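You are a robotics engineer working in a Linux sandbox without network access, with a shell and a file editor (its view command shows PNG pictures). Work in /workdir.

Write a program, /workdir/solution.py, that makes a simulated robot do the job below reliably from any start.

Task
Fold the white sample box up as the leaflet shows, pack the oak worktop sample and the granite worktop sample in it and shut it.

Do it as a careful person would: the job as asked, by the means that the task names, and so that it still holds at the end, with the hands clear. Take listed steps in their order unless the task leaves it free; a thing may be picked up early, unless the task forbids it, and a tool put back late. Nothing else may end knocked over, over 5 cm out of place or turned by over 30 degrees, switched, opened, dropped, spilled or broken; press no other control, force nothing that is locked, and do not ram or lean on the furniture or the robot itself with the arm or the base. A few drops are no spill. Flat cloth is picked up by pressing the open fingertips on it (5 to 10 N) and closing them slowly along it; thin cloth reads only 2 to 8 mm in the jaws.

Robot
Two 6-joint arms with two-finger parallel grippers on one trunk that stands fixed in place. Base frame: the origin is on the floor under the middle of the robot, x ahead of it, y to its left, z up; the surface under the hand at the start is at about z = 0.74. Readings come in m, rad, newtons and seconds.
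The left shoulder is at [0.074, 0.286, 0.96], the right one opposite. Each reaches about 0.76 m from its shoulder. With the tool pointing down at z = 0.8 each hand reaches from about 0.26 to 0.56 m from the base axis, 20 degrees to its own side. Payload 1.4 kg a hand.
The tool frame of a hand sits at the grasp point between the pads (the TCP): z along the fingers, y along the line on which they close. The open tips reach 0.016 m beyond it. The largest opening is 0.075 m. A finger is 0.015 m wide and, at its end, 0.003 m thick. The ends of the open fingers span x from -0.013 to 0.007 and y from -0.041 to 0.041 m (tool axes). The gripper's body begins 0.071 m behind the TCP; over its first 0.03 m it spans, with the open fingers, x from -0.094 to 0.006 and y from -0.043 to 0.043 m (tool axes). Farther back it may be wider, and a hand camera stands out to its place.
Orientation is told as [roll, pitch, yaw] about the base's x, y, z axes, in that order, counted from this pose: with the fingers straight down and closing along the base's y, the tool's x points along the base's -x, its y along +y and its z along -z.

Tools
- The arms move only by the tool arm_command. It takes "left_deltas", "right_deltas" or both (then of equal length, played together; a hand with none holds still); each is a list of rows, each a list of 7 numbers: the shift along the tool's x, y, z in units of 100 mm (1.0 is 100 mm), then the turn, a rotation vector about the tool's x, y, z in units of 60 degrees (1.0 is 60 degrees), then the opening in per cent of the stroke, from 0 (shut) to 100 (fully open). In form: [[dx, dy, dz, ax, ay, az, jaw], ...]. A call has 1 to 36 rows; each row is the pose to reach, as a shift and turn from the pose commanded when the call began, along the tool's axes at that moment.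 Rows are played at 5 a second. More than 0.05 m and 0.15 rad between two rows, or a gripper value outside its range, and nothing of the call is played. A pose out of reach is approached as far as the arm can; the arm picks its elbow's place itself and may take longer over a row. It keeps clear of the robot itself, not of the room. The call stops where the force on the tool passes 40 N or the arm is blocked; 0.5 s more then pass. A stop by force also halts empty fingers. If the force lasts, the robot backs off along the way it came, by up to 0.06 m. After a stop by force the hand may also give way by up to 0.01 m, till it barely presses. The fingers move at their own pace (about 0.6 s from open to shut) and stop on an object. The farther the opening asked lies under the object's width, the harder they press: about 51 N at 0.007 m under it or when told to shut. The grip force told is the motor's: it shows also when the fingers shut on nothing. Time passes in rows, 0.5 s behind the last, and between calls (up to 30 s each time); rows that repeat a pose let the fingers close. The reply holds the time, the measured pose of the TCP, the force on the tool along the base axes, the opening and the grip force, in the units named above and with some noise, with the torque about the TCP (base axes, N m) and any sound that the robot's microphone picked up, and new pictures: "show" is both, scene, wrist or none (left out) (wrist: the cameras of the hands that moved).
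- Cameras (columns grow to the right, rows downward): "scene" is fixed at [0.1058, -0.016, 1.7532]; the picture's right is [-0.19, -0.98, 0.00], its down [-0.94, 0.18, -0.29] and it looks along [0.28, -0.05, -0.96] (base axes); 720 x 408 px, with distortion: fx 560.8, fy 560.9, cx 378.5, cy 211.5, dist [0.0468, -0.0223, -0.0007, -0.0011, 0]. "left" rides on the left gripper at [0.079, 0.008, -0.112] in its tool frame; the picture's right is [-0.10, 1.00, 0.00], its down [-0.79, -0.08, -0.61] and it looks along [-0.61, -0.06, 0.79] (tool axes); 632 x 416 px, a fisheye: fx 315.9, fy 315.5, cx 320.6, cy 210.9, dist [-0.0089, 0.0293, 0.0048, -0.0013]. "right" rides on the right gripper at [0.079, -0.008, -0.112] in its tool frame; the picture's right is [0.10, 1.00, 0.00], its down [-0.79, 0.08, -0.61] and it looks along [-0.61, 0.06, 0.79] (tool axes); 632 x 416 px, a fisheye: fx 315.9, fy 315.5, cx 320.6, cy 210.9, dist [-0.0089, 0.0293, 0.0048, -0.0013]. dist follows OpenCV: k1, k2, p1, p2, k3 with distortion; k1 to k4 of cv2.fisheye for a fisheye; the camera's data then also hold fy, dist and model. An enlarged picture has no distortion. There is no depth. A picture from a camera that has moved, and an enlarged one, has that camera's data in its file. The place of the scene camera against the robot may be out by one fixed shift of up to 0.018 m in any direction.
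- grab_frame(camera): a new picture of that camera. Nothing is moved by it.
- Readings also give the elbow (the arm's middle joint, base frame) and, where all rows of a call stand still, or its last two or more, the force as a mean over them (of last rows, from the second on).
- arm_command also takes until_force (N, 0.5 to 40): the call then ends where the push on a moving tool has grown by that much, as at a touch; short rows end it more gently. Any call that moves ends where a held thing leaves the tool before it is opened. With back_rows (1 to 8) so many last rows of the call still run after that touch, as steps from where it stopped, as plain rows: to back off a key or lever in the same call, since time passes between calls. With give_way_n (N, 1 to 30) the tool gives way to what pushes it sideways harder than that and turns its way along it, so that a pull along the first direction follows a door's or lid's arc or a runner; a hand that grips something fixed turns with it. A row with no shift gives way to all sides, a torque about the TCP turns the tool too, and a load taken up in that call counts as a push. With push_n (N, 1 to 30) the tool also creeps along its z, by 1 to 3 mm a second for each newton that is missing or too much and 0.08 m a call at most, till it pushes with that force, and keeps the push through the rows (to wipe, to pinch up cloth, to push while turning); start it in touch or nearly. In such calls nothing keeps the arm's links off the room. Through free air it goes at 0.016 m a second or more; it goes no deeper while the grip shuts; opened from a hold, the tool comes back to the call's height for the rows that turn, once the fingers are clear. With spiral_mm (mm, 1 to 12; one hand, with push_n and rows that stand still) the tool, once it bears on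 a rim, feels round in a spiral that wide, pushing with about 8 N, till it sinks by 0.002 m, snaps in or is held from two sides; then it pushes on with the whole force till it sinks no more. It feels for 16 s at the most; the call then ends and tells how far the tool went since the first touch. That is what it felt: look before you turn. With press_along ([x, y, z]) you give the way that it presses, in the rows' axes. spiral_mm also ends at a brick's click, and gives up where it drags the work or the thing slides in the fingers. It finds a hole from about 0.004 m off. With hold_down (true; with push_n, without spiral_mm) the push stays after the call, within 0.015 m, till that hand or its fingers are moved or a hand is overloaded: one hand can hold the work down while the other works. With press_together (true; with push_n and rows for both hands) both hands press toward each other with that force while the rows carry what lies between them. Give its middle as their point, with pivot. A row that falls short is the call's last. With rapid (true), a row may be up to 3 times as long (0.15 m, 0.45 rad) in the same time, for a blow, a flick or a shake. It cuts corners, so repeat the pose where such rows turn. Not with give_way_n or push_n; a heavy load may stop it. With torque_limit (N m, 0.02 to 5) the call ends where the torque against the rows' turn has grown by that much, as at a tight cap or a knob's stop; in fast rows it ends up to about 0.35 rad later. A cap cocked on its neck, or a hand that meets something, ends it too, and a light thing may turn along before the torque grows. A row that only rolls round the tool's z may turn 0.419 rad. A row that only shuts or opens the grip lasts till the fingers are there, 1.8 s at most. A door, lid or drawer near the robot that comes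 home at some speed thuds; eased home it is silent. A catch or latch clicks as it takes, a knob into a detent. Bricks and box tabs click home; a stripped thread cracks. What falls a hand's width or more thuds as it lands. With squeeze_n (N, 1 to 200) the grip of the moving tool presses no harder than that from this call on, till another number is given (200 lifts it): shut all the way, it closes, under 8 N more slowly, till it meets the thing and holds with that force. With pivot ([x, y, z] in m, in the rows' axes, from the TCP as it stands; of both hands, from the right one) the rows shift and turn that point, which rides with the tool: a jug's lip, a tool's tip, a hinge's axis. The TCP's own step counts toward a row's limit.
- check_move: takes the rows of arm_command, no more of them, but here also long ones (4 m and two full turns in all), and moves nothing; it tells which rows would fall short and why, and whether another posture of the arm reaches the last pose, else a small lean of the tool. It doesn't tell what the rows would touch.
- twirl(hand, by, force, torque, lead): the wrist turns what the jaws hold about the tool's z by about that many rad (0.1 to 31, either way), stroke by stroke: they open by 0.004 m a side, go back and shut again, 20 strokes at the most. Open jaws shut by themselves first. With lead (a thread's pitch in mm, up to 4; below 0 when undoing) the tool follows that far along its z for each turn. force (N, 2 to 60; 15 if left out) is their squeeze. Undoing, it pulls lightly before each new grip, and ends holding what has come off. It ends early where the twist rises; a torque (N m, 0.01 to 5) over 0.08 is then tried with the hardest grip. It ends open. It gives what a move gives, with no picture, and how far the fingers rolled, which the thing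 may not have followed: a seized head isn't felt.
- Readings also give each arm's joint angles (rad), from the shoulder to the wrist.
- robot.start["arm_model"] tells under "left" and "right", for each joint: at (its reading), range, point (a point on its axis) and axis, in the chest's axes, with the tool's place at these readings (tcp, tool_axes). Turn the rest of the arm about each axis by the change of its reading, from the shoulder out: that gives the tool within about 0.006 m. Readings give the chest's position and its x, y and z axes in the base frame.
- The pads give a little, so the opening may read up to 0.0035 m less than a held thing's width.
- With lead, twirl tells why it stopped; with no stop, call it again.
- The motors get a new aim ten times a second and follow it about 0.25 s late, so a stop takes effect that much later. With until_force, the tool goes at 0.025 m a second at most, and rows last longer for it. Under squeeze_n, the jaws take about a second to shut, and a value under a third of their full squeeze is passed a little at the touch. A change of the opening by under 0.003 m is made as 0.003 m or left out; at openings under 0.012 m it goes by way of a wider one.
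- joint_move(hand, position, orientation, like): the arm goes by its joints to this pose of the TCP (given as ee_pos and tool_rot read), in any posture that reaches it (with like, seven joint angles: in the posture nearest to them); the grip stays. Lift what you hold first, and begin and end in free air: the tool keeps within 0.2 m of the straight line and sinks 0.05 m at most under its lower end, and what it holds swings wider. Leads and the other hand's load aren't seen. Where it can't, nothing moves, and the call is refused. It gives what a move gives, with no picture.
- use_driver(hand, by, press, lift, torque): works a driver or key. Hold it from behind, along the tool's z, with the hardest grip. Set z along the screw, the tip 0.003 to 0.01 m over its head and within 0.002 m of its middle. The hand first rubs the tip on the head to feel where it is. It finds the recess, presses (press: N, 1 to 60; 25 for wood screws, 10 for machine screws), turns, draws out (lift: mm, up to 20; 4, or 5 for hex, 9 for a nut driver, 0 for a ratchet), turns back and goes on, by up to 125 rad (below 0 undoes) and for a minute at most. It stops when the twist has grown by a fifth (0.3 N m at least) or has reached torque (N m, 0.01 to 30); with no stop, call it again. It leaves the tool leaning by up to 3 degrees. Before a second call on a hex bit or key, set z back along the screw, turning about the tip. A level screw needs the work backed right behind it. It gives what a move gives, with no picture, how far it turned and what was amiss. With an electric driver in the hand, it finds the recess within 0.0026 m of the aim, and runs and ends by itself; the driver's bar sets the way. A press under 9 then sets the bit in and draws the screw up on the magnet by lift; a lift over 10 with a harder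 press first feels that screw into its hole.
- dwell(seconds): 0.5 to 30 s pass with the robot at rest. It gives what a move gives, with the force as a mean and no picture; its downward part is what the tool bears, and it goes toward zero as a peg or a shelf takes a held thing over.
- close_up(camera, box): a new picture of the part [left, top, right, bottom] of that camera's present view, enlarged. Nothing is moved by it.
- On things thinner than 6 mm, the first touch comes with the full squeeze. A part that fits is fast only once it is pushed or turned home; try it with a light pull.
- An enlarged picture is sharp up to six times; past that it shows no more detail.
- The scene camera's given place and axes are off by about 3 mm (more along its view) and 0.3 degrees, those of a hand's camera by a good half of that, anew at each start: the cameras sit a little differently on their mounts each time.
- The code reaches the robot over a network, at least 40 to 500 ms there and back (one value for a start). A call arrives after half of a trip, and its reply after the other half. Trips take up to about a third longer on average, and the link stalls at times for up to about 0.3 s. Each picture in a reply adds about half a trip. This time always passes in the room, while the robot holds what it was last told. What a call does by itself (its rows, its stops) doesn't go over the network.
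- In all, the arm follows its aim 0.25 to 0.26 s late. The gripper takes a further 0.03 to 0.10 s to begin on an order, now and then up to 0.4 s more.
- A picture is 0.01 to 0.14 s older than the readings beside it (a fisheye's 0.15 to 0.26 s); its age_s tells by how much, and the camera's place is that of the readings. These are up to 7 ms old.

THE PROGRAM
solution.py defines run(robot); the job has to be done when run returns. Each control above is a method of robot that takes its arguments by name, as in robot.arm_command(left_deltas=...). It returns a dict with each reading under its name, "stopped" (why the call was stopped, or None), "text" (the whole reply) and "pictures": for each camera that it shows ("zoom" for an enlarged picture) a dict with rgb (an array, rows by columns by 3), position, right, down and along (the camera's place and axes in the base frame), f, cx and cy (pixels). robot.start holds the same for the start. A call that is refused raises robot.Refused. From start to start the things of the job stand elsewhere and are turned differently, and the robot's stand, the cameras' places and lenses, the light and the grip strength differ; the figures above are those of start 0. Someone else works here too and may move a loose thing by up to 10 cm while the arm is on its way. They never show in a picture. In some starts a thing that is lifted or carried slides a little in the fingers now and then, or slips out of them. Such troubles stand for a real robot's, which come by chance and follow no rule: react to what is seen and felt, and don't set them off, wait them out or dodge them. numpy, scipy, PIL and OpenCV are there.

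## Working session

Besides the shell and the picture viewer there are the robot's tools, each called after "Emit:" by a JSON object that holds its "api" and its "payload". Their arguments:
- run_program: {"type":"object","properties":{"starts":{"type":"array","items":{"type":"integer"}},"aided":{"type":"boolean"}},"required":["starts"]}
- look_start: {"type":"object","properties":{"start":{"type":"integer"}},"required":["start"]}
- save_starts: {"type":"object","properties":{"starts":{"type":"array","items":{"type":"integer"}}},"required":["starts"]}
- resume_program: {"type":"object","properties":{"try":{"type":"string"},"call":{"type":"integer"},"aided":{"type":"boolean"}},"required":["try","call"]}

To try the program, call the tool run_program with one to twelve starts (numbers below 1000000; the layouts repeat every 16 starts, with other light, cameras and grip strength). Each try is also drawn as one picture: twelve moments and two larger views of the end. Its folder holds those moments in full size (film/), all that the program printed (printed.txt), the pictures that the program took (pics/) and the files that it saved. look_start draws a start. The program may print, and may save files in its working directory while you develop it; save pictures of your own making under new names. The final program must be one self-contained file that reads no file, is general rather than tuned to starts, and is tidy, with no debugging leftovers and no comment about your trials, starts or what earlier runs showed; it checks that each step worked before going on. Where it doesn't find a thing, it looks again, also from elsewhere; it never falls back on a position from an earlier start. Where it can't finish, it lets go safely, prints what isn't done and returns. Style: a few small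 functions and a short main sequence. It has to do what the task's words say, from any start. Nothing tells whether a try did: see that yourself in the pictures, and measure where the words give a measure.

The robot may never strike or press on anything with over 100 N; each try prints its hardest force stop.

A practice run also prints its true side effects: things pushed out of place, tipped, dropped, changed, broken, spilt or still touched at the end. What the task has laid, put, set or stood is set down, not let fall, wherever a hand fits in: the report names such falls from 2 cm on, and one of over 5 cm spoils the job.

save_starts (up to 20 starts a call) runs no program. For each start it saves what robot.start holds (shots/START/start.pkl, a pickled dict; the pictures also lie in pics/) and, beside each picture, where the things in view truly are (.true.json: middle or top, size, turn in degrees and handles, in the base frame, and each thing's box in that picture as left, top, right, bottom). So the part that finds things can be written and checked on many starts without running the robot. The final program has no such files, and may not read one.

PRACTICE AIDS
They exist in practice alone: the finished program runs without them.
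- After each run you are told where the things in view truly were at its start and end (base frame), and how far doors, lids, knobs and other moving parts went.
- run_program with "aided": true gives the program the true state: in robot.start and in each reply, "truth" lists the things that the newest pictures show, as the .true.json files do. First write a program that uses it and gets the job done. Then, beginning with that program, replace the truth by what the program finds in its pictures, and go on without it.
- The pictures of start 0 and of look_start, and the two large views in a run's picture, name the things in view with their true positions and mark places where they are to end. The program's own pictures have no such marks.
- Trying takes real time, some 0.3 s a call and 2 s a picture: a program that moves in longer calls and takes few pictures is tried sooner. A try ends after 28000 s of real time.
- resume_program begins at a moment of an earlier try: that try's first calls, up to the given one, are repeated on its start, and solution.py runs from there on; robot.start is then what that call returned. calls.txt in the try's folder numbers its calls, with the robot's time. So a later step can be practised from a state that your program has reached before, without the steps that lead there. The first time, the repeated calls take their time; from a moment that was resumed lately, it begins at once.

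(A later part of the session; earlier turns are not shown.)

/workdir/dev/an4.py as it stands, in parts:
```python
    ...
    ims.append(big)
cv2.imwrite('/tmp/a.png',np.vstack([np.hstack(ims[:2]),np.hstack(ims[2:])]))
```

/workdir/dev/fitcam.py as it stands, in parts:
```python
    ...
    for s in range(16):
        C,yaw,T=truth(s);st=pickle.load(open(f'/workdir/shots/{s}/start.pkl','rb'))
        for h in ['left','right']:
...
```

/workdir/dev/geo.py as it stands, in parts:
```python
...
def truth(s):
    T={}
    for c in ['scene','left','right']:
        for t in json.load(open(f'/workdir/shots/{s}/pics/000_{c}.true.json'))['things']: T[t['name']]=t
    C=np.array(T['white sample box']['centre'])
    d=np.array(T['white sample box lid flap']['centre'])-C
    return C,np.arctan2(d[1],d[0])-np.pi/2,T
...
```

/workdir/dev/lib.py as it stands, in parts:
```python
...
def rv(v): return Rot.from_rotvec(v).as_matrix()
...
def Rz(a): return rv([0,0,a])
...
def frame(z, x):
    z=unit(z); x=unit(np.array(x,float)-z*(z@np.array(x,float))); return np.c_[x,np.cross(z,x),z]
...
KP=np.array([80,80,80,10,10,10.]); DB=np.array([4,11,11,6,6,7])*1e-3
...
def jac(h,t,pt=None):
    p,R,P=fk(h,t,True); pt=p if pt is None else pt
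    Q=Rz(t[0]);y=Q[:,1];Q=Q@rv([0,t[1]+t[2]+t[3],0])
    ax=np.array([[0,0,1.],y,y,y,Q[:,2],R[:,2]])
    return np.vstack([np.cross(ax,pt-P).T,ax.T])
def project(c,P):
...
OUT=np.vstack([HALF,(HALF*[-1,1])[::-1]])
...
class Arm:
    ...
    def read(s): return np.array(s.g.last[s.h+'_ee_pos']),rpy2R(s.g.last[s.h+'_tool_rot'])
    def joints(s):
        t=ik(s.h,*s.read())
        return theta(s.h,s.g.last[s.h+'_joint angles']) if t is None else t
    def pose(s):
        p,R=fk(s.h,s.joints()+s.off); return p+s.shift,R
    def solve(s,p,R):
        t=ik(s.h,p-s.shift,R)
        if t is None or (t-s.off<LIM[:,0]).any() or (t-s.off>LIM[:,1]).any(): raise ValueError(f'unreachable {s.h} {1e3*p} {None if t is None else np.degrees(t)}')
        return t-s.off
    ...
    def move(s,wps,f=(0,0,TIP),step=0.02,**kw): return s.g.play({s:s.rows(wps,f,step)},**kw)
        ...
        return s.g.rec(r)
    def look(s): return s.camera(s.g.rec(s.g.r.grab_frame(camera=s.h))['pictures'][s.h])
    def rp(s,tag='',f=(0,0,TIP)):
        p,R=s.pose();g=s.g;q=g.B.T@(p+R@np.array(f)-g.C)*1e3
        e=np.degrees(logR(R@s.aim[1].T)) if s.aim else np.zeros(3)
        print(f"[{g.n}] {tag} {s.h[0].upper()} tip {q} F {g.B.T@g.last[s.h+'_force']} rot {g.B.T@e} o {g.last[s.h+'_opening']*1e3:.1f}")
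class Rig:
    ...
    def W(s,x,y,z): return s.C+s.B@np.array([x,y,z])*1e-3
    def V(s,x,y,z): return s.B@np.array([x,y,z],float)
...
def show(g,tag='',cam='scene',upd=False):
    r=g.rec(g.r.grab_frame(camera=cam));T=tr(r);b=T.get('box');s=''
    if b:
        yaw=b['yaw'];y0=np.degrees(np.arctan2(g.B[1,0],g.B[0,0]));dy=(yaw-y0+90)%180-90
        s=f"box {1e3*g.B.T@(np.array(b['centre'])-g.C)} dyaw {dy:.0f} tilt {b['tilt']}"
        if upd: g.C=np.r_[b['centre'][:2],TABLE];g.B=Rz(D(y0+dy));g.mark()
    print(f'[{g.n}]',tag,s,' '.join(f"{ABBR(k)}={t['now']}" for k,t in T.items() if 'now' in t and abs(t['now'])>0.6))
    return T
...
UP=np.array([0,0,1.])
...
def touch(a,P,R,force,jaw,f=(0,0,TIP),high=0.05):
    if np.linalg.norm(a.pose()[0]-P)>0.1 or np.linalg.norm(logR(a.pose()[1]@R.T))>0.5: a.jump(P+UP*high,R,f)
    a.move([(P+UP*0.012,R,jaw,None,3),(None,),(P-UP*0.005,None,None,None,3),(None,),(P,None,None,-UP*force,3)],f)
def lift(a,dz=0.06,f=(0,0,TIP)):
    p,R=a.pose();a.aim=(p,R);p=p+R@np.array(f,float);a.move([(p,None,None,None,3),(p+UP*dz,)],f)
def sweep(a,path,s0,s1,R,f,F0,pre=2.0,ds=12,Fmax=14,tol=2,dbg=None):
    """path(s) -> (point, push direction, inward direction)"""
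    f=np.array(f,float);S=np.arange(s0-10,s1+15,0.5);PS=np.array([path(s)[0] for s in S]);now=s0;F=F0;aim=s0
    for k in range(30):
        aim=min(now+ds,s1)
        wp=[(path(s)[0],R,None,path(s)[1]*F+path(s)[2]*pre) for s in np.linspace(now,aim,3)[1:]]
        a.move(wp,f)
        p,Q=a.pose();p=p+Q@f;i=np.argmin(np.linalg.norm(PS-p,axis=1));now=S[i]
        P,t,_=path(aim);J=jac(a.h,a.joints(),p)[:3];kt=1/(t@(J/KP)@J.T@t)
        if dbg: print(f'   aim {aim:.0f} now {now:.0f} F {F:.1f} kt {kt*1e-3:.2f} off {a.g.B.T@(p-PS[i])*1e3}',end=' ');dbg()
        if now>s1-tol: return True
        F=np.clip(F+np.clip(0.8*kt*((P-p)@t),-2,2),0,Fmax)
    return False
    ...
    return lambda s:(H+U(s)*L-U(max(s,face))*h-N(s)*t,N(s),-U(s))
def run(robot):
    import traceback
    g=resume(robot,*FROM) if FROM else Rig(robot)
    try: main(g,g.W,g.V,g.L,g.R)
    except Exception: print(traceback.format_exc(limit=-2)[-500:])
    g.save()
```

Emit:
{"api": "resume_program", "payload": {"try": "027_start8", "call": 55, "aided": true}}

```text
start 8: the program ran to its end; ended at 106 s after 42 calls; force stops 0; side effects: sample box is still touched; picture: runs/028_start8/film.png
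truly, at the start (base frame, m): white sample box middle [0.435, -0.031, 0.741], turned 4.0 degrees; oak worktop sample middle [0.518, 0.355, 0.75], turned 154.0 degrees; white sample box inside top [0.435, -0.03, 0.743], turned 4.0 degrees; granite worktop sample middle [0.533, -0.407, 0.75], turned 36.0 degrees; white sample box left lid wing middle [0.321, 0.162, 0.741], turned to 0.0 degrees (shut 90.0, open 0.0); white sample box left front ear middle [0.331, -0.141, 0.741], turned to -0.0 degrees (shut 90.0, open 0.0); white sample box lid middle [0.421, 0.165, 0.741], turned to 0.0 degrees (shut 90.0, open 0.0); white sample box lid flap middle [0.415, 0.257, 0.741], turned to 0.0 degrees (shut 90.0, open 0.0); white sample box inner wall middle [0.446, -0.188, 0.741], turned to 0.0 degrees (shut 90.0, open 0.0); white sample box wall top middle [0.444, -0.16, 0.741], turned to -0.0 degrees (shut 90.0, open 0.0); white sample box left back ear middle [0.317, 0.061, 0.741], turned to 0.0 degrees (shut 90.0, open 0.0); white sample box back wall middle [0.428, 0.07, 0.741], turned to -0.0 degrees (shut 90.0, open 0.0); white sample box front wall middle [0.442, -0.132, 0.741], turned to -0.0 degrees (shut 90.0, open 0.0); white sample box left side middle [0.324, -0.039, 0.741], turned to 0.0 degrees (shut 90.0, open 0.0); white sample box right lid wing middle [0.521, 0.176, 0.741], turned to 0.0 degrees (shut 90.0, open 0.0); white sample box right back ear middle [0.539, 0.077, 0.741], turned to 0.0 degrees (shut 90.0, open 0.0)
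truly, at the end (base frame, m): white sample box middle [0.441, -0.032, 0.741], turned 6.0 degrees; oak worktop sample middle [0.518, 0.355, 0.75], turned 154.0 degrees; white sample box inside top [0.441, -0.031, 0.743], turned 6.0 degrees; granite worktop sample middle [0.533, -0.407, 0.75], turned 36.0 degrees; white sample box back wall middle [0.431, 0.068, 0.742], turned to 0.2 degrees (shut 90.0, open 0.0); white sample box left side middle [0.342, -0.042, 0.762], turned to 57.2 degrees (shut 90.0, open 0.0); white sample box left front ear middle [0.352, -0.144, 0.762], turned to 0.0 degrees (shut 90.0, open 0.0); white sample box left back ear middle [0.332, 0.058, 0.762], turned to 0.0 degrees (shut 90.0, open 0.0); white sample box right back ear middle [0.542, 0.079, 0.742], turned to 0.1 degrees (shut 90.0, open 0.0); white sample box right side middle [0.552, -0.021, 0.742], turned to 0.1 degrees (shut 90.0, open 0.0); white sample box lid middle [0.422, 0.164, 0.742], turned to -0.2 degrees (shut 90.0, open 0.0); white sample box front wall middle [0.451, -0.133, 0.742], turned to 0.3 degrees (shut 90.0, open 0.0); white sample box left lid wing middle [0.321, 0.157, 0.742], turned to 0.0 degrees (shut 90.0, open 0.0); white sample box right lid wing middle [0.522, 0.177, 0.742], turned to 0.0 degrees (shut 90.0, open 0.0); white sample box wall top middle [0.454, -0.161, 0.742], turned to -0.0 degrees (shut 90.0, open 0.0); white sample box right front ear middle [0.562, -0.123, 0.742], turned to 0.3 degrees (shut 90.0, open 0.0)
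truly, parts that move: white sample box left lid wing turns from 90 (shut) to 0 (open) degrees: 0 at the start, 0 to 0 on the way, 0 at the end; white sample box left front ear turns from 90 (shut) to 0 (open) degrees: -0 at the start, -0 to -0 on the way, 0 at the end; white sample box lid turns from 90 (shut) to 0 (open) degrees: 0 at the start, -0.2 to 0 on the way, -0.2 at the end; white sample box lid flap turns from 90 (shut) to 0 (open) degrees: 0 at the start, 0 to 0 on the way, 0 at the end; white sample box inner wall turns from 90 (shut) to 0 (open) degrees: 0 at the start, 0 to 0 on the way, -0 at the end; white sample box wall top turns from 90 (shut) to 0 (open) degrees: -0 at the start, -0 to -0 on the way, -0 at the end; white sample box left back ear turns from 90 (shut) to 0 (open) degrees: 0 at the start, 0 to 0 on the way, 0 at the end; white sample box back wall turns from 90 (shut) to 0 (open) degrees: -0 at the start, -0 to 0.2 on the way, 0.2 at the end
[57] start R tip [-133.9  -39.6    5.5] F [-2.1 -0.4  2.6] rot [-0.1 -0.2 -0. ] o 0.0
   aim 31 now 41 F 3.0 kt 0.13 off [ 2.2  2.9 -2.1] [59]  box [ 1.9 -1.1  1. ] dyaw 0 tilt 0 ls=32.4
   aim 53 now 52 F 2.1 kt 0.11 off [ 0.2  1.9 -0.6] [61]  box [ 1.9 -1.1  1. ] dyaw 0 tilt 0 ls=42.6
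   aim 64 now 53 F 2.3 kt 0.11 off [ 0.4  1.6 -0.6] [63]  box [ 1.9 -1.1  1. ] dyaw 0 tilt 0 ls=44.1
   aim 65 now 57 F 3.1 kt 0.11 off [ 0.1  1.4 -0.5] [65]  box [ 1.9 -1.1  1. ] dyaw 0 tilt 0 ls=47.2
   aim 69 now 60 F 3.7 kt 0.11 off [ 0.7  0.4 -1.1] [67]  box [ 2.9 -1.2  1. ] dyaw 1 tilt 0 ls=49.3
   aim 72 now 66 F 4.4 kt 0.11 off [ 0.3  0.2 -0.9] [69]  box [ 3.9 -1.3  1. ] dyaw 1 tilt 0 ls=55.1
   aim 78 now 86 F 4.8 kt 0.12 off [-0.   0.5  2.5] [71]  box [ 3.9 -1.3  1. ] dyaw 1 tilt 0 ls=76.3
   aim 98 now 90 F 4.1 kt 0.17 off [ 0.3 -0.7 -4.8] [73]  box [ 3.9 -1.3  1. ] dyaw 1 tilt 0 ls=79.0
   aim 102 now 92 F 4.6 kt 0.18 off [-0.1 -1.6 -6.4] [75]  box [ 3.9 -1.3  1. ] dyaw 1 tilt 0 ls=79.7
   aim 104 now 95 F 5.4 kt 0.19 off [-0.3 -1.6 -6. ] [77]  box [ 3.9 -1.3  1. ] dyaw 1 tilt 0 ls=81.5
   aim 107 now 99 F 6.2 kt 0.21 off [-0.7 -1.7 -6. ] [79]  box [ 3.9 -1.3  1. ] dyaw 1 tilt 0 ls=85.1
   aim 111 now 107 F 6.9 kt 0.24 off [-1.5 -2.1 -5.3] [81]  box [ 3.9 -1.3  1. ] dyaw 1 tilt 0 ls=93.1
   aim 119 now 115 F 7.2 kt 0.33 off [-3.3 -2.6 -7.3] [83]  box [ 3.9 -1.3  1. ] dyaw 1 tilt 0 ls=100.6
   aim 127 now 121 F 7.7 kt 0.47 off [ -5.6  -3.3 -10.3] [85]  box [ 4.9 -1.3  1. ] dyaw 1 tilt 0 ls=105.4
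   aim 133 now 126 F 8.6 kt 0.59 off [-10.4  -5.6 -15.6] [87]  box [ 4.9 -1.3  1. ] dyaw 1 tilt 0 ls=102.9
   aim 138 now 130 F 9.4 kt 0.69 off [-17.3  -8.7 -22. ] [89]  box [ 5.  -0.3  1. ] dyaw 2 tilt 0 ls=88.0
   aim 142 now 143 F 9.5 kt 0.85 off [-23.3 -10.9 -18.7] [91]  box [ 4.9 -1.3  1. ] dyaw 2 tilt 0 ls=88.6
   aim 150 now 165 F 8.6 kt 1.09 off [-29.7 -13.5 -12.4] [93]  box [ 4.9 -1.3  1. ] dyaw 2 tilt 0 ls=90.6
[95] free box [ 5.  -0.3  1. ] dyaw 2 tilt 0 ls=57.2
[97] later box [ 5.  -0.3  1. ] dyaw 2 tilt 0 ls=57.2
```

```bash
cd /workdir/dev; python3 - <<'E'
s=open('lib.py').read()
old=s[s.index("def sweep(a,path"):s.index("def run(robot):")]
new='''def sweep(a,H,u,n,L,h,face,th0,th1,R,f,k=0.32,rest=None,ds=20,pre=2.0,dbg=None,t=0.0015):
    """turn a panel (hinge H, flat along u, turning towards n) with the finger point f"""
    U=lambda s:u*np.cos(D(s))+n*np.sin(D(s));N=lambda s:U(s+90);f=np.array(f,float)
    rest=th0 if rest is None else rest
    def force(s,extra):
        r=L if s<face-10 else L-h
        return N(s)*(k*D(s-max(rest,0.6*(s-10)))/r+extra)-U(s)*pre*np.clip((70-s)/30,0,1)
    def spot(s,extra): return H+U(s)*L-U(max(s,face))*h if False else H+U(s)*L-U(max(s,face))*h-N(s)*t
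    S=np.arange(th0-20,th1+25,0.5);PS=np.array([spot(s,0) for s in S]);now=th0;extra=0.
    for i in range(16):
        aim=min(now+ds,th1)
        a.move([(spot(s,0)+force(s,extra)*FLEX,R,None,force(s,extra)) for s in np.linspace(now,aim,4)[1:]],f)
        p,Q=a.pose();p=p+Q@f-force(aim,extra)*FLEX;j=np.argmin(np.linalg.norm(PS-p,axis=1));now=S[j]
        J=jac(a.h,a.joints(),p)[:3];kt=1/(N(aim)@(J/KP)@J.T@N(aim))
        if dbg: print(f'   aim {aim:.0f} now {now:.0f} F {force(aim,extra)@N(aim):.1f} kt {kt*1e-3:.2f} off {a.g.B.T@(p-PS[j])*1e3}',end=' ');dbg()
        if now>th1-3: break
        extra+=np.clip(kt*((spot(aim,0)-p)@N(aim)),-2,2)
    a.aim=a.pose();back=0.6*(now-10)-12
    a.move([(spot(s,0),R,None,force(max(s,back+12),0)*0.5) for s in np.linspace(now,back,6)[1:]],f)
    return now
FLEX=0.0004
'''
s=s.replace(old,new).replace("H+U(s)*L-U(max(s,face))*h if False else ","")
open('lib.py','w').write(s)
E
cat > f4.py <<'E'
FROM=('027_start8',53)
def main(g,W,V,L,R):
    th=19.4
    R.move([(None,None,0,None,1),(None,None,0,None,2)],squeeze_n=200)
    touch(L,W(45,30,3),g.B@frame([0.1,-0.5,-1],[0,1,0]),24,40);L.rp('hold')
    RR=g.B@rv([0,D(-22),0])@rv([D(20),0,0])@frame(-UP,[0,-1,0]);f=np.array([0.003,0,TIP])+RR.T@V(0.003,0,0)
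    R.move([(W(-145,-25,45),RR,0),(W(-145,-25,7),),(W(-136,-25,7),None,None,None,2)],f);R.rp('start',f)
    sweep(R,W(-86.4,-25,1.5),V(-1,0,0),UP,0.05,0.010,88,th,155,RR,f,dbg=lambda:show(g,cam='right'))
    lift(R,0.04);show(g,'free',cam='right')
E
cat lib.py f4.py > ../solution.py
```

```text
(no output)
```

Emit:
{"api": "resume_program", "payload": {"try": "027_start8", "call": 53, "aided": true}}

```text
start 8: the program ran to its end; ended at 70 s after 17 calls; force stops 0; side effects: sample box is still touched; picture: runs/029_start8/film.png
truly, at the start (base frame, m): white sample box middle [0.435, -0.031, 0.741], turned 4.0 degrees; oak worktop sample middle [0.518, 0.355, 0.75], turned 154.0 degrees; white sample box inside top [0.435, -0.03, 0.743], turned 4.0 degrees; granite worktop sample middle [0.533, -0.407, 0.75], turned 36.0 degrees; white sample box left lid wing middle [0.321, 0.162, 0.741], turned to 0.0 degrees (shut 90.0, open 0.0); white sample box left front ear middle [0.331, -0.141, 0.741], turned to -0.0 degrees (shut 90.0, open 0.0); white sample box lid middle [0.421, 0.165, 0.741], turned to 0.0 degrees (shut 90.0, open 0.0); white sample box lid flap middle [0.415, 0.257, 0.741], turned to 0.0 degrees (shut 90.0, open 0.0); white sample box inner wall middle [0.446, -0.188, 0.741], turned to 0.0 degrees (shut 90.0, open 0.0); white sample box wall top middle [0.444, -0.16, 0.741], turned to -0.0 degrees (shut 90.0, open 0.0); white sample box left back ear middle [0.317, 0.061, 0.741], turned to 0.0 degrees (shut 90.0, open 0.0); white sample box back wall middle [0.428, 0.07, 0.741], turned to -0.0 degrees (shut 90.0, open 0.0); white sample box front wall middle [0.442, -0.132, 0.741], turned to -0.0 degrees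 (shut 90.0, open 0.0); white sample box left side middle [0.324, -0.039, 0.741], turned to 0.0 degrees (shut 90.0, open 0.0); white sample box right lid wing middle [0.521, 0.176, 0.741], turned to 0.0 degrees (shut 90.0, open 0.0); white sample box right back ear middle [0.539, 0.077, 0.741], turned to 0.0 degrees (shut 90.0, open 0.0)
truly, at the end (base frame, m): white sample box middle [0.436, -0.032, 0.741], turned 4.0 degrees; oak worktop sample middle [0.518, 0.355, 0.75], turned 154.0 degrees; white sample box inside top [0.436, -0.03, 0.743], turned 4.0 degrees; granite worktop sample middle [0.533, -0.407, 0.75], turned 36.0 degrees; white sample box back wall middle [0.429, 0.069, 0.741], turned to 0.1 degrees (shut 90.0, open 0.0); white sample box right side middle [0.547, -0.023, 0.742], turned to 0.1 degrees (shut 90.0, open 0.0); white sample box left side middle [0.335, -0.039, 0.761], turned to 51.8 degrees (shut 90.0, open 0.0); white sample box right back ear middle [0.539, 0.077, 0.742], turned to 0.1 degrees (shut 90.0, open 0.0); white sample box left front ear middle [0.342, -0.141, 0.761], turned to 0.0 degrees (shut 90.0, open 0.0); white sample box front wall middle [0.444, -0.133, 0.742], turned to 0.5 degrees (shut 90.0, open 0.0); white sample box left back ear middle [0.327, 0.061, 0.761], turned to 0.0 degrees (shut 90.0, open 0.0); white sample box right front ear middle [0.554, -0.126, 0.742], turned to 0.3 degrees (shut 90.0, open 0.0); white sample box lid middle [0.422, 0.165, 0.742], turned to -0.1 degrees (shut 90.0, open 0.0); white sample box wall top middle [0.446, -0.16, 0.742], turned to -0.0 degrees (shut 90.0, open 0.0); white sample box right lid wing middle [0.522, 0.176, 0.741], turned to 0.0 degrees (shut 90.0, open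 0.0); white sample box inner wall middle [0.448, -0.188, 0.742], turned to -0.0 degrees (shut 90.0, open 0.0)
truly, parts that move: white sample box left lid wing turns from 90 (shut) to 0 (open) degrees: 0 at the start, 0 to 0 on the way, 0 at the end; white sample box left front ear turns from 90 (shut) to 0 (open) degrees: -0 at the start, -0 to -0 on the way, 0 at the end; white sample box lid turns from 90 (shut) to 0 (open) degrees: 0 at the start, -0.1 to 0 on the way, -0.1 at the end; white sample box lid flap turns from 90 (shut) to 0 (open) degrees: 0 at the start, 0 to 0 on the way, 0 at the end; white sample box inner wall turns from 90 (shut) to 0 (open) degrees: 0 at the start, 0 to 0 on the way, -0 at the end; white sample box wall top turns from 90 (shut) to 0 (open) degrees: -0 at the start, -0 to -0 on the way, -0 at the end; white sample box left back ear turns from 90 (shut) to 0 (open) degrees: 0 at the start, 0 to 0 on the way, 0 at the end; white sample box back wall turns from 90 (shut) to 0 (open) degrees: -0 at the start, -0 to 0.1 on the way, 0.1 at the end
[56] hold L tip [40.  36.8  1.6] F [-0.1 -1.5 21.9] rot [1.5 1.  0.2] o 29.4
[57] start R tip [-136.9  -25.8    6.3] F [-2.1 -2.1  1.6] rot [-0.3  0.1  0.3] o 0.0
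   aim 39 now 42 F 2.2 kt 0.12 off [ 0.6  1.5 -0.5] [59]  box [0. 0. 1.] dyaw 0 tilt 0 ls=36.4
   aim 62 now 56 F 3.2 kt 0.11 off [ 0.   1.1 -0.1] [61]  box [0. 0. 1.] dyaw 0 tilt 0 ls=50.7
   aim 76 now 75 F 4.4 kt 0.12 off [-0.4  1.3  0.9] [63]  box [0. 0. 1.] dyaw 0 tilt 0 ls=71.5
   aim 95 now 123 F 6.5 kt 0.18 off [14.7  7.5 25.1] [65]  box [0. 0. 1.] dyaw 0 tilt 0 ls=52.1
   aim 143 now 153 F 7.2 kt 1.00 off [ 6.6 -5.6  3.5] [67]  box [0. 0. 1.] dyaw 0 tilt 0 ls=51.8
[70] free box [0. 0. 1.] dyaw 0 tilt 0 ls=51.8
```

```bash
cd /workdir/dev; cat > top.py <<'E'
from lib import *
from geo import truth
ims=[]
for s in range(16):
    C,yaw,T=truth(s);st=pickle.load(open(f'/workdir/shots/{s}/start.pkl','rb'));c=st['pictures']['scene']
    k=300;X,Y=np.meshgrid(np.arange(0.85,0.1,-1/k),np.arange(0.65,-0.65,-1/k),indexing='ij')
    uv=project(c,np.stack([X,Y,X*0+TABLE],-1)).astype('f4');im=cv2.remap(c['rgb'][...,::-1],uv[...,0],uv[...,1],cv2.INTER_LINEAR).copy()
    px=lambda P:np.round(np.c_[(0.65-P[:,1])*k,(0.85-P[:,0])*k]*16).astype('i4')
    cv2.polylines(im,[px(OUT@Rz(yaw)[:2,:2].T+C[:2])],True,(0,0,255),1,cv2.LINE_AA,4)
    for n in('oak','granite'):
        t=T.get(n+' worktop sample')
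        if t: cv2.polylines(im,[px(np.array([[1,1],[1,-1],[-1,-1],[-1,1]])*[.05,.026]@Rz(D(t['yaw']))[:2,:2].T+t['centre'][:2])],True,(255,0,0),1,cv2.LINE_AA,4)
    cv2.polylines(im,[px(OUT+[0.40,-0.03])],True,(0,200,0),1,cv2.LINE_AA,4)
    cv2.putText(im,str(s),(4,16),0,0.6,(0,255,255),2);ims.append(im)
cv2.imwrite('/tmp/a.png',np.vstack([np.hstack(ims[i:i+4]) for i in range(0,16,4)]))
E
python3 top.py
```

```text
(no output)
```

View /tmp/a.png

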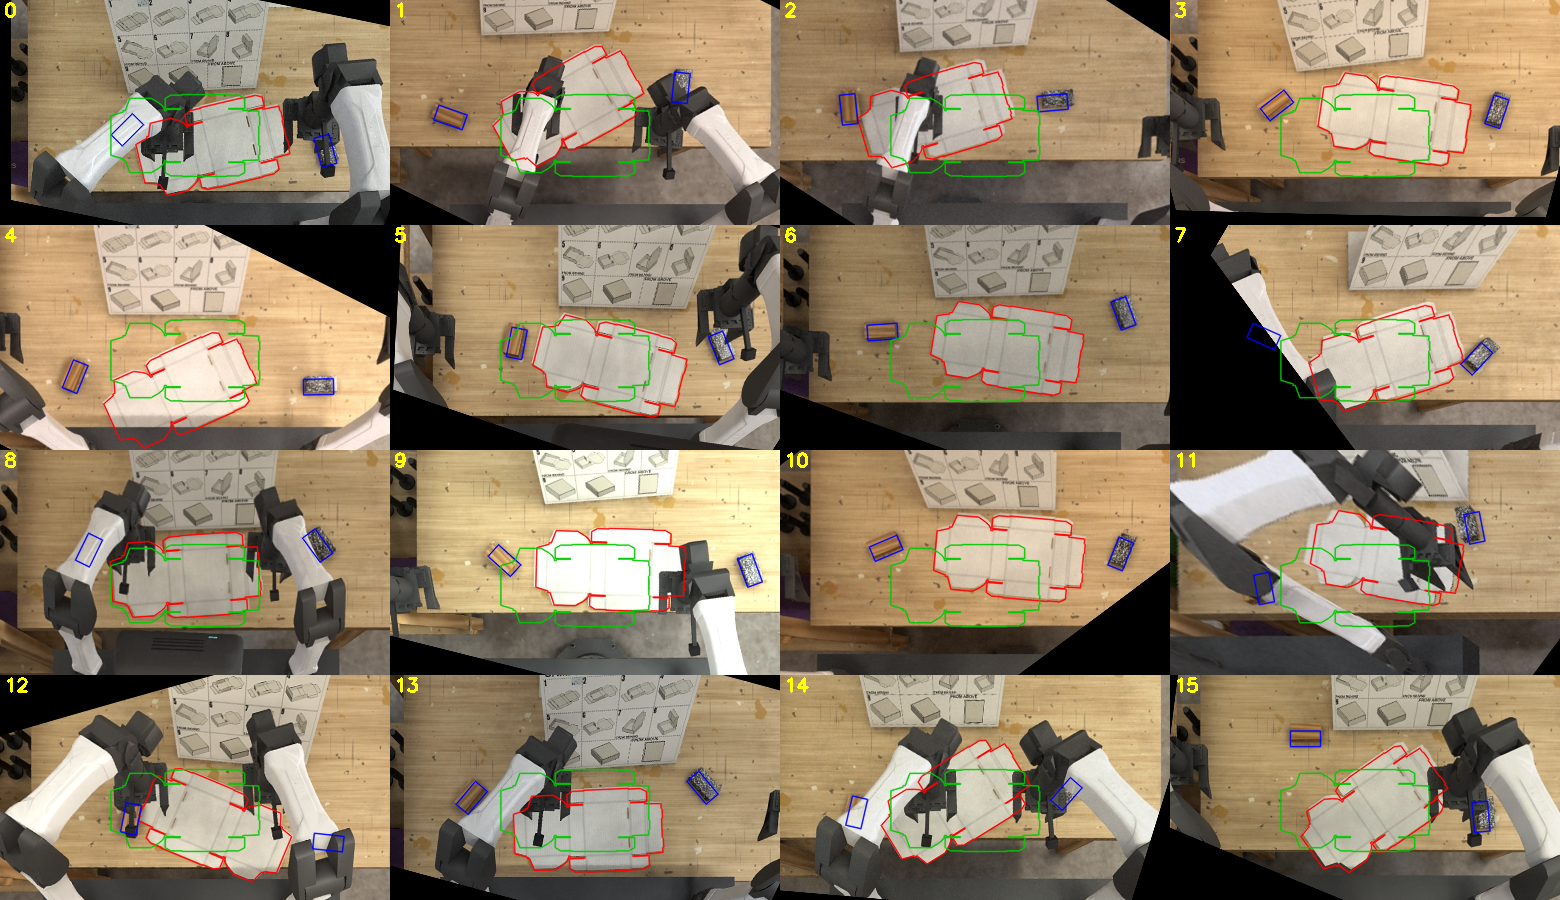

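```bash
cd /workdir/dev; python3 - <<'E'
s=open('lib.py').read()
old=s[s.index("def sweep(a,H"):s.index("def run(robot):")]
new='''def sweep(a,H,u,n,L,h,face,th0,th1,R,f,k=0.32,rest=None,ds=18,pre=2.0,dbg=None,t=0.0015,back=True):
    """turn a panel (hinge H, flat along u, turning towards n) with the finger point f"""
    U=lambda s:u*np.cos(D(s))+n*np.sin(D(s));N=lambda s:U(s+90);f=np.array(f,float)
    rest=th0 if rest is None else rest;A=lambda s:np.c_[N(s),U(s),np.cross(u,n)]
    def force(s,bias):
        r=L-h*np.clip((s-face+20)/25,0,1)
        return A(s)@(bias+[k*D(s-max(rest,0.6*(s-10)))/r,-pre*np.clip((80-s)/30,0,1),0])
    spot=lambda s:H+U(s)*L-U(max(s,face))*h-N(s)*t
    S=np.arange(th0-20,th1+25,0.5);PS=np.array([spot(s) for s in S]);now=th0;bias=np.zeros(3)
    for i in range(18):
        aim=min(now+ds,th1)
        a.move([(spot(s)+force(s,bias)*FLEX,R,None,force(s,bias)) for s in np.linspace(now,aim,4)[1:]],f)
        p,Q=a.pose();p=p+Q@f-force(aim,bias)*FLEX;now=S[np.argmin(np.linalg.norm(PS-p,axis=1))]
        J=jac(a.h,a.joints(),p)[:3];e=spot(aim)-p
        if dbg: print(f'   aim {aim:.0f} now {now:.0f} F {A(aim).T@force(aim,bias)} e {A(aim).T@e*1e3}',end=' ');dbg()
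        if now>th1-3: break
        db=A(aim).T@(np.linalg.solve((J/KP)@J.T,e))*0.6;db*=min(1,2.5/np.linalg.norm(db))
        if now<face-20: db[1]=0
        bias=np.clip(bias*[1,0.7,0.7]+db,-6,6)
    if back:
        back=0.6*(now-10)-12
        a.move([(spot(s),R,None,force(max(s,back+12),0)*0.5) for s in np.linspace(now,back,6)[1:]],f)
    return now
FLEX=0.0004
'''
s=s.replace(old,new)
open('lib.py','w').write(s)
E
cat > f4.py <<'E'
FROM=('029_start8',70)
def main(g,W,V,L,R):
    th=51.8
    RR=g.B@rv([D(15),0,0])@frame(-UP,[0,-1,0]);sy=np.sign(RR[:,1]@V(-1,0,0));f=np.array([0.003,sy*0.019,TIP])
    x=-86.4-50*np.cos(D(th));z=1.5+50*np.sin(D(th))
    R.move([(W(x-8,-25,60),RR,50),(None,),(W(x-8,-25,z-17),),(W(x-2,-25,z-17),None,None,None,2)],f);R.rp('start',f)
    sweep(R,W(-86.4,-25,1.5),V(-1,0,0),UP,0.05,0.016,90,th,155,RR,f,dbg=lambda:show(g,cam='right'))
    lift(R,0.04,f);show(g,'free',cam='right')
E
cat lib.py f4.py > ../solution.py
```

```text
(no output)
```

Emit:
{"api": "resume_program", "payload": {"try": "029_start8", "call": 70, "aided": true}}

```text
start 8: the program ran to its end; ended at 93 s after 37 calls; force stops 0; side effects: sample box is still touched; sample box left side is still touched; picture: runs/030_start8/film.png
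truly, at the start (base frame, m): white sample box middle [0.435, -0.031, 0.741], turned 4.0 degrees; oak worktop sample middle [0.518, 0.355, 0.75], turned 154.0 degrees; white sample box inside top [0.435, -0.03, 0.743], turned 4.0 degrees; granite worktop sample middle [0.533, -0.407, 0.75], turned 36.0 degrees; white sample box left lid wing middle [0.321, 0.162, 0.741], turned to 0.0 degrees (shut 90.0, open 0.0); white sample box left front ear middle [0.331, -0.141, 0.741], turned to -0.0 degrees (shut 90.0, open 0.0); white sample box lid middle [0.421, 0.165, 0.741], turned to 0.0 degrees (shut 90.0, open 0.0); white sample box lid flap middle [0.415, 0.257, 0.741], turned to 0.0 degrees (shut 90.0, open 0.0); white sample box inner wall middle [0.446, -0.188, 0.741], turned to 0.0 degrees (shut 90.0, open 0.0); white sample box wall top middle [0.444, -0.16, 0.741], turned to -0.0 degrees (shut 90.0, open 0.0); white sample box left back ear middle [0.317, 0.061, 0.741], turned to 0.0 degrees (shut 90.0, open 0.0); white sample box back wall middle [0.428, 0.07, 0.741], turned to -0.0 degrees (shut 90.0, open 0.0); white sample box front wall middle [0.442, -0.132, 0.741], turned to -0.0 degrees (shut 90.0, open 0.0); white sample box left side middle [0.324, -0.039, 0.741], turned to 0.0 degrees (shut 90.0, open 0.0); white sample box right lid wing middle [0.521, 0.176, 0.741], turned to 0.0 degrees (shut 90.0, open 0.0); white sample box right back ear middle [0.539, 0.077, 0.741], turned to 0.0 degrees (shut 90.0, open 0.0)
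truly, at the end (base frame, m): white sample box middle [0.436, -0.032, 0.741], turned 4.0 degrees; oak worktop sample middle [0.518, 0.355, 0.75], turned 154.0 degrees; white sample box inside top [0.436, -0.03, 0.743], turned 4.0 degrees; granite worktop sample middle [0.533, -0.407, 0.75], turned 36.0 degrees; white sample box left side middle [0.351, -0.038, 0.766], turned to 92.7 degrees (shut 90.0, open 0.0); white sample box back wall middle [0.429, 0.069, 0.741], turned to 0.1 degrees (shut 90.0, open 0.0); white sample box right side middle [0.547, -0.023, 0.742], turned to 0.1 degrees (shut 90.0, open 0.0); white sample box left front ear middle [0.359, -0.14, 0.766], turned to 0.0 degrees (shut 90.0, open 0.0); white sample box right back ear middle [0.539, 0.077, 0.742], turned to 0.1 degrees (shut 90.0, open 0.0); white sample box front wall middle [0.444, -0.133, 0.742], turned to 0.5 degrees (shut 90.0, open 0.0); white sample box left back ear middle [0.344, 0.062, 0.766], turned to 0.0 degrees (shut 90.0, open 0.0); white sample box wall top middle [0.446, -0.16, 0.742], turned to -0.0 degrees (shut 90.0, open 0.0); white sample box inner wall middle [0.448, -0.188, 0.742], turned to -0.0 degrees (shut 90.0, open 0.0); white sample box right front ear middle [0.555, -0.125, 0.742], turned to 0.3 degrees (shut 90.0, open 0.0); white sample box lid middle [0.422, 0.165, 0.742], turned to -0.1 degrees (shut 90.0, open 0.0); white sample box right lid wing middle [0.522, 0.176, 0.742], turned to 0.0 degrees (shut 90.0, open 0.0)
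truly, parts that move: white sample box left lid wing turns from 90 (shut) to 0 (open) degrees: 0 at the start, 0 to 0 on the way, 0 at the end; white sample box left front ear turns from 90 (shut) to 0 (open) degrees: -0 at the start, -0 to -0 on the way, 0 at the end; white sample box lid turns from 90 (shut) to 0 (open) degrees: 0 at the start, -0.1 to 0 on the way, -0.1 at the end; white sample box lid flap turns from 90 (shut) to 0 (open) degrees: 0 at the start, 0 to 0 on the way, 0 at the end; white sample box inner wall turns from 90 (shut) to 0 (open) degrees: 0 at the start, 0 to 0 on the way, -0 at the end; white sample box wall top turns from 90 (shut) to 0 (open) degrees: -0 at the start, -0 to -0 on the way, -0 at the end; white sample box left back ear turns from 90 (shut) to 0 (open) degrees: 0 at the start, 0 to 0 on the way, 0 at the end; white sample box back wall turns from 90 (shut) to 0 (open) degrees: -0 at the start, -0 to 0.1 on the way, 0.1 at the end
oached as far as the arm can: row 1 (row 1: the arm would meet the other arm; short by 0.034 m and 0.105 rad)']
   aim 107 now 89 F [14.  -4.2  0.1] e [11.6 -0.8 -0.1] [93]  box [0. 0. 1.] dyaw 0 tilt 0 ls=92.3
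STOPPED None ['right hand out of reach, approached as far as the arm can: row 1 (row 1: the arm would meet the other arm; short by 0.034 m and 0.105 rad)']
   aim 107 now 89 F [14.  -4.3  0.1] e [11.5 -1.  -0.1] [95]  box [0. 0. 1.] dyaw 0 tilt 0 ls=92.4
STOPPED None ['right hand out of reach, approached as far as the arm can: row 1 (row 1: the arm would meet the other arm; short by 0.035 m and 0.105 rad)']
   aim 107 now 89 F [14.  -4.5  0.1] e [11.8 -0.9 -0.1] [97]  box [0. 0. 1.] dyaw 0 tilt 0 ls=92.4
STOPPED None ['right hand out of reach, approached as far as the arm can: row 1 (row 1: the arm would meet the other arm; short by 0.035 m and 0.105 rad)']
   aim 107 now 89 F [14.  -4.7  0.1] e [11.7 -0.9 -0.1] [99]  box [0. 0. 1.] dyaw 0 tilt 0 ls=92.5
STOPPED None ['right hand out of reach, approached as far as the arm can: row 1 (row 1: the arm would meet the other arm; short by 0.034 m and 0.105 rad)']
   aim 107 now 89 F [14.  -4.8  0.1] e [11.7 -1.  -0.1] [101]  box [0. 0. 1.] dyaw 0 tilt 0 ls=92.5
STOPPED None ['right hand out of reach, approached as far as the arm can: row 1 (row 1: the arm would meet the other arm; short by 0.034 m and 0.105 rad)']
   aim 107 now 89 F [14.  -4.8  0.1] e [11.6 -1.  -0.1] [103]  box [0. 0. 1.] dyaw 0 tilt 0 ls=92.6
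STOPPED None ['right hand out of reach, approached as far as the arm can: row 1 (row 1: the arm would meet the other arm; short by 0.034 m and 0.105 rad)']
   aim 107 now 89 F [14.  -4.9  0.1] e [11.6 -1.1 -0.1] [105]  box [0. 0. 1.] dyaw 0 tilt 0 ls=92.6
STOPPED None ['right hand out of reach, approached as far as the arm can: row 1 (row 1: the arm would meet the other arm; short by 0.034 m and 0.105 rad)']
   aim 107 now 90 F [14.  -4.9  0.2] e [11.5 -1.1 -0.1] [107]  box [0. 0. 1.] dyaw 0 tilt 0 ls=92.7
Traceback (most recent call last):
  File "solution.py", line 281, in sweep
    a.move([(spot(s),R,None,force(max(s,back+12),0)*0.5) for s in np.linspace(now,back,6)[1:]],f)
                            ~~~~~^^^^^^^^^^^^^^^^^^
  File "solution.py", line 266, in force
    return A(s)@(bias+[k*D(s-max(rest,0.6*(s-10)))/r,-pre*np.clip((80-s)/30,0,1),0])
                 ~~~~^~~~~~~~~~~~~~~~~~~~~~~~~~~~~~~~~~~~~~~~~~~~~~~~~~~~~~~~~~~~~~
TypeError: unsupported operand type(s) for +: 'int' and 'list'
```

```bash
cd /workdir/dev; cat > f5.py <<'E'
FROM=('019_start8',45)
def main(g,W,V,L,R):
    a=R
    for y,be,ph in ((-40,0,10),(-20,-20,10),(20,0,25)):
        u=V(-1,0,0);ax=np.cross(u,UP);flip=-1
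        Rt=lambda ph: rv(ax*D(ph))@rv(u*D(be))@frame(-UP,flip*ax)
        sy=np.sign(Rt(0)[:,1]@u);fx=0 if be==0 else 0.006*np.sign(-Rt(0)[2,0])
        fi=lambda o:np.array([fx,-sy*(o/2+0.0015),TIP])
        P=W(-65,y,3);Fz=-UP*22
        touch(a,P,Rt(-2.3),14,100,fi(0.075))
        a.move([(P,None,0,Fz,1),(P,None,0,Fz,5,fi(0.068))],fi(0.075),squeeze_n=11);o=g.last['right_opening']
        a.move([(P,Rt(ph),0,Fz,3)],fi(o));a.rp(ph,fi(o));show(g,cam='right')
        for sq in (13,15,17,19,22,25,29):
            a.move([(P,None,0,Fz,3)],fi(o),squeeze_n=sq);print(sq,g.last['right_grasp_force'],g.last['right_opening'],g.last['right_force'])
            if g.last['right_opening']<0.05: break
        o=g.last['right_opening'];show(g,cam='right')
        a.move([(P,None,100,Fz*0.4,4,fi(0.075)),(P+UP*0.015,None,100,None,2),(P+UP*0.04,Rt(0),100,None,2)],fi(o));show(g,'free',cam='right',upd=True)
E
cat lib.py f5.py > ../solution.py
```

```text
(no output)
```

Emit:
{"api": "resume_program", "payload": {"try": "019_start8", "call": 45, "aided": true}}

```text
start 8: the program ran to its end; ended at 84 s after 33 calls; force stops 0; side effects: none; picture: runs/031_start8/film.png
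truly, at the start (base frame, m): white sample box middle [0.435, -0.031, 0.741], turned 4.0 degrees; oak worktop sample middle [0.518, 0.355, 0.75], turned 154.0 degrees; white sample box inside top [0.435, -0.03, 0.743], turned 4.0 degrees; granite worktop sample middle [0.533, -0.407, 0.75], turned 36.0 degrees; white sample box left lid wing middle [0.321, 0.162, 0.741], turned to 0.0 degrees (shut 90.0, open 0.0); white sample box left front ear middle [0.331, -0.141, 0.741], turned to -0.0 degrees (shut 90.0, open 0.0); white sample box lid middle [0.421, 0.165, 0.741], turned to 0.0 degrees (shut 90.0, open 0.0); white sample box lid flap middle [0.415, 0.257, 0.741], turned to 0.0 degrees (shut 90.0, open 0.0); white sample box inner wall middle [0.446, -0.188, 0.741], turned to 0.0 degrees (shut 90.0, open 0.0); white sample box wall top middle [0.444, -0.16, 0.741], turned to -0.0 degrees (shut 90.0, open 0.0); white sample box left back ear middle [0.317, 0.061, 0.741], turned to 0.0 degrees (shut 90.0, open 0.0); white sample box back wall middle [0.428, 0.07, 0.741], turned to -0.0 degrees (shut 90.0, open 0.0); white sample box front wall middle [0.442, -0.132, 0.741], turned to -0.0 degrees (shut 90.0, open 0.0); white sample box left side middle [0.324, -0.039, 0.741], turned to 0.0 degrees (shut 90.0, open 0.0); white sample box right lid wing middle [0.521, 0.176, 0.741], turned to 0.0 degrees (shut 90.0, open 0.0); white sample box right back ear middle [0.539, 0.077, 0.741], turned to 0.0 degrees (shut 90.0, open 0.0)
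truly, at the end (base frame, m): white sample box middle [0.442, -0.029, 0.741], turned 4.0 degrees; oak worktop sample middle [0.518, 0.355, 0.75], turned 154.0 degrees; white sample box inside top [0.442, -0.028, 0.743], turned 4.0 degrees; granite worktop sample middle [0.533, -0.407, 0.75], turned 36.0 degrees; white sample box left side middle [0.332, -0.036, 0.748], turned to 15.6 degrees (shut 90.0, open 0.0); white sample box left back ear middle [0.326, 0.064, 0.748], turned to 0.0 degrees (shut 90.0, open 0.0); white sample box left front ear middle [0.339, -0.139, 0.748], turned to 0.0 degrees (shut 90.0, open 0.0); white sample box back wall middle [0.435, 0.072, 0.742], turned to 0.1 degrees (shut 90.0, open 0.0); white sample box front wall middle [0.448, -0.131, 0.742], turned to 0.5 degrees (shut 90.0, open 0.0); white sample box wall top middle [0.45, -0.158, 0.742], turned to -0.1 degrees (shut 90.0, open 0.0); white sample box left lid wing middle [0.329, 0.164, 0.742], turned to 0.1 degrees (shut 90.0, open 0.0); white sample box inner wall middle [0.452, -0.186, 0.742], turned to -0.0 degrees (shut 90.0, open 0.0); white sample box lid middle [0.429, 0.167, 0.742], turned to -0.1 degrees (shut 90.0, open 0.0); white sample box right side middle [0.553, -0.022, 0.742], turned to 0.1 degrees (shut 90.0, open 0.0); white sample box right back ear middle [0.546, 0.078, 0.742], turned to 0.2 degrees (shut 90.0, open 0.0); white sample box right front ear middle [0.559, -0.125, 0.742], turned to 0.3 degrees (shut 90.0, open 0.0)
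truly, parts that move: white sample box left lid wing turns from 90 (shut) to 0 (open) degrees: 0 at the start, 0 to 0.1 on the way, 0.1 at the end; white sample box left front ear turns from 90 (shut) to 0 (open) degrees: -0 at the start, -0 to -0 on the way, 0 at the end; white sample box lid turns from 90 (shut) to 0 (open) degrees: 0 at the start, -0.2 to 0 on the way, -0.1 at the end; white sample box lid flap turns from 90 (shut) to 0 (open) degrees: 0 at the start, 0 to 0 on the way, 0 at the end; white sample box inner wall turns from 90 (shut) to 0 (open) degrees: 0 at the start, 0 to 0 on the way, -0 at the end; white sample box wall top turns from 90 (shut) to 0 (open) degrees: -0 at the start, -0.1 to -0 on the way, -0.1 at the end; white sample box left back ear turns from 90 (shut) to 0 (open) degrees: 0 at the start, 0 to 0 on the way, 0 at the end; white sample box back wall turns from 90 (shut) to 0 (open) degrees: -0 at the start, -0 to 0.3 on the way, 0.1 at the end
[49] 10 R tip [-71.1 -40.6   0.3] F [-1.7  1.  22.7] rot [-0.7  1.1  0.3] o 64.1
[50]  box [-2.   0.1  1. ] dyaw 0 tilt 0 ls=17.4
13 12.6 0.0641 [-1.5, 1.5, 19.1]
15 12.2 0.064 [-1.6, 0.9, 19.6]
17 12.8 0.0629 [-0.6, 2.5, 18.5]
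19 14.9 0.0587 [-0.4, 2.2, 18.2]
22 0.0 0.0335 [-1.1, 0.3, 15.7]
[56]  box [-1.   0.1  1. ] dyaw 0 tilt 0 ls=4.4
[58] free box [0. 0. 2.] dyaw 0 tilt 0 ls=4.4
[61] 10 R tip [-73.  -24.4  -0.3] F [-3.3  0.4 22.5] rot [-1.6  1.4  0.2] o 63.1
[62]  box [-3.1 -0.8  1. ] dyaw 0 tilt 0 ls=21.8
13 12.2 0.0631 [-0.2, 1.3, 20.6]
15 10.5 0.0629 [-1.7, 0.2, 19.3]
17 12.4 0.0589 [-1.9, 0.0, 20.7]
19 11.0 0.0515 [0.0, 1.5, 17.5]
22 21.8 0.0445 [-2.4, 1.8, 19.2]
[68]  box [-2.1 -0.9  1. ] dyaw 0 tilt 0 ls=19.6
[70] free box [-1.1 -0.9  1. ] dyaw 0 tilt 0 ls=5.9
[73] 25 R tip [-66.6  19.8   0.5] F [-3.  -0.7 19.9] rot [-0.4 -0.1  0.6] o 62.9
[74]  box [-2.   0.1  1. ] dyaw 0 tilt 0 ls=41.2
13 3.7 0.0456 [-4.6, -3.3, 18.2]
[76]  box [7.1 1.5 1. ] dyaw 0 tilt 0 ls=30.2
[78] free box [8.2 2.4 1. ] dyaw 0 tilt 0 ls=15.6
```

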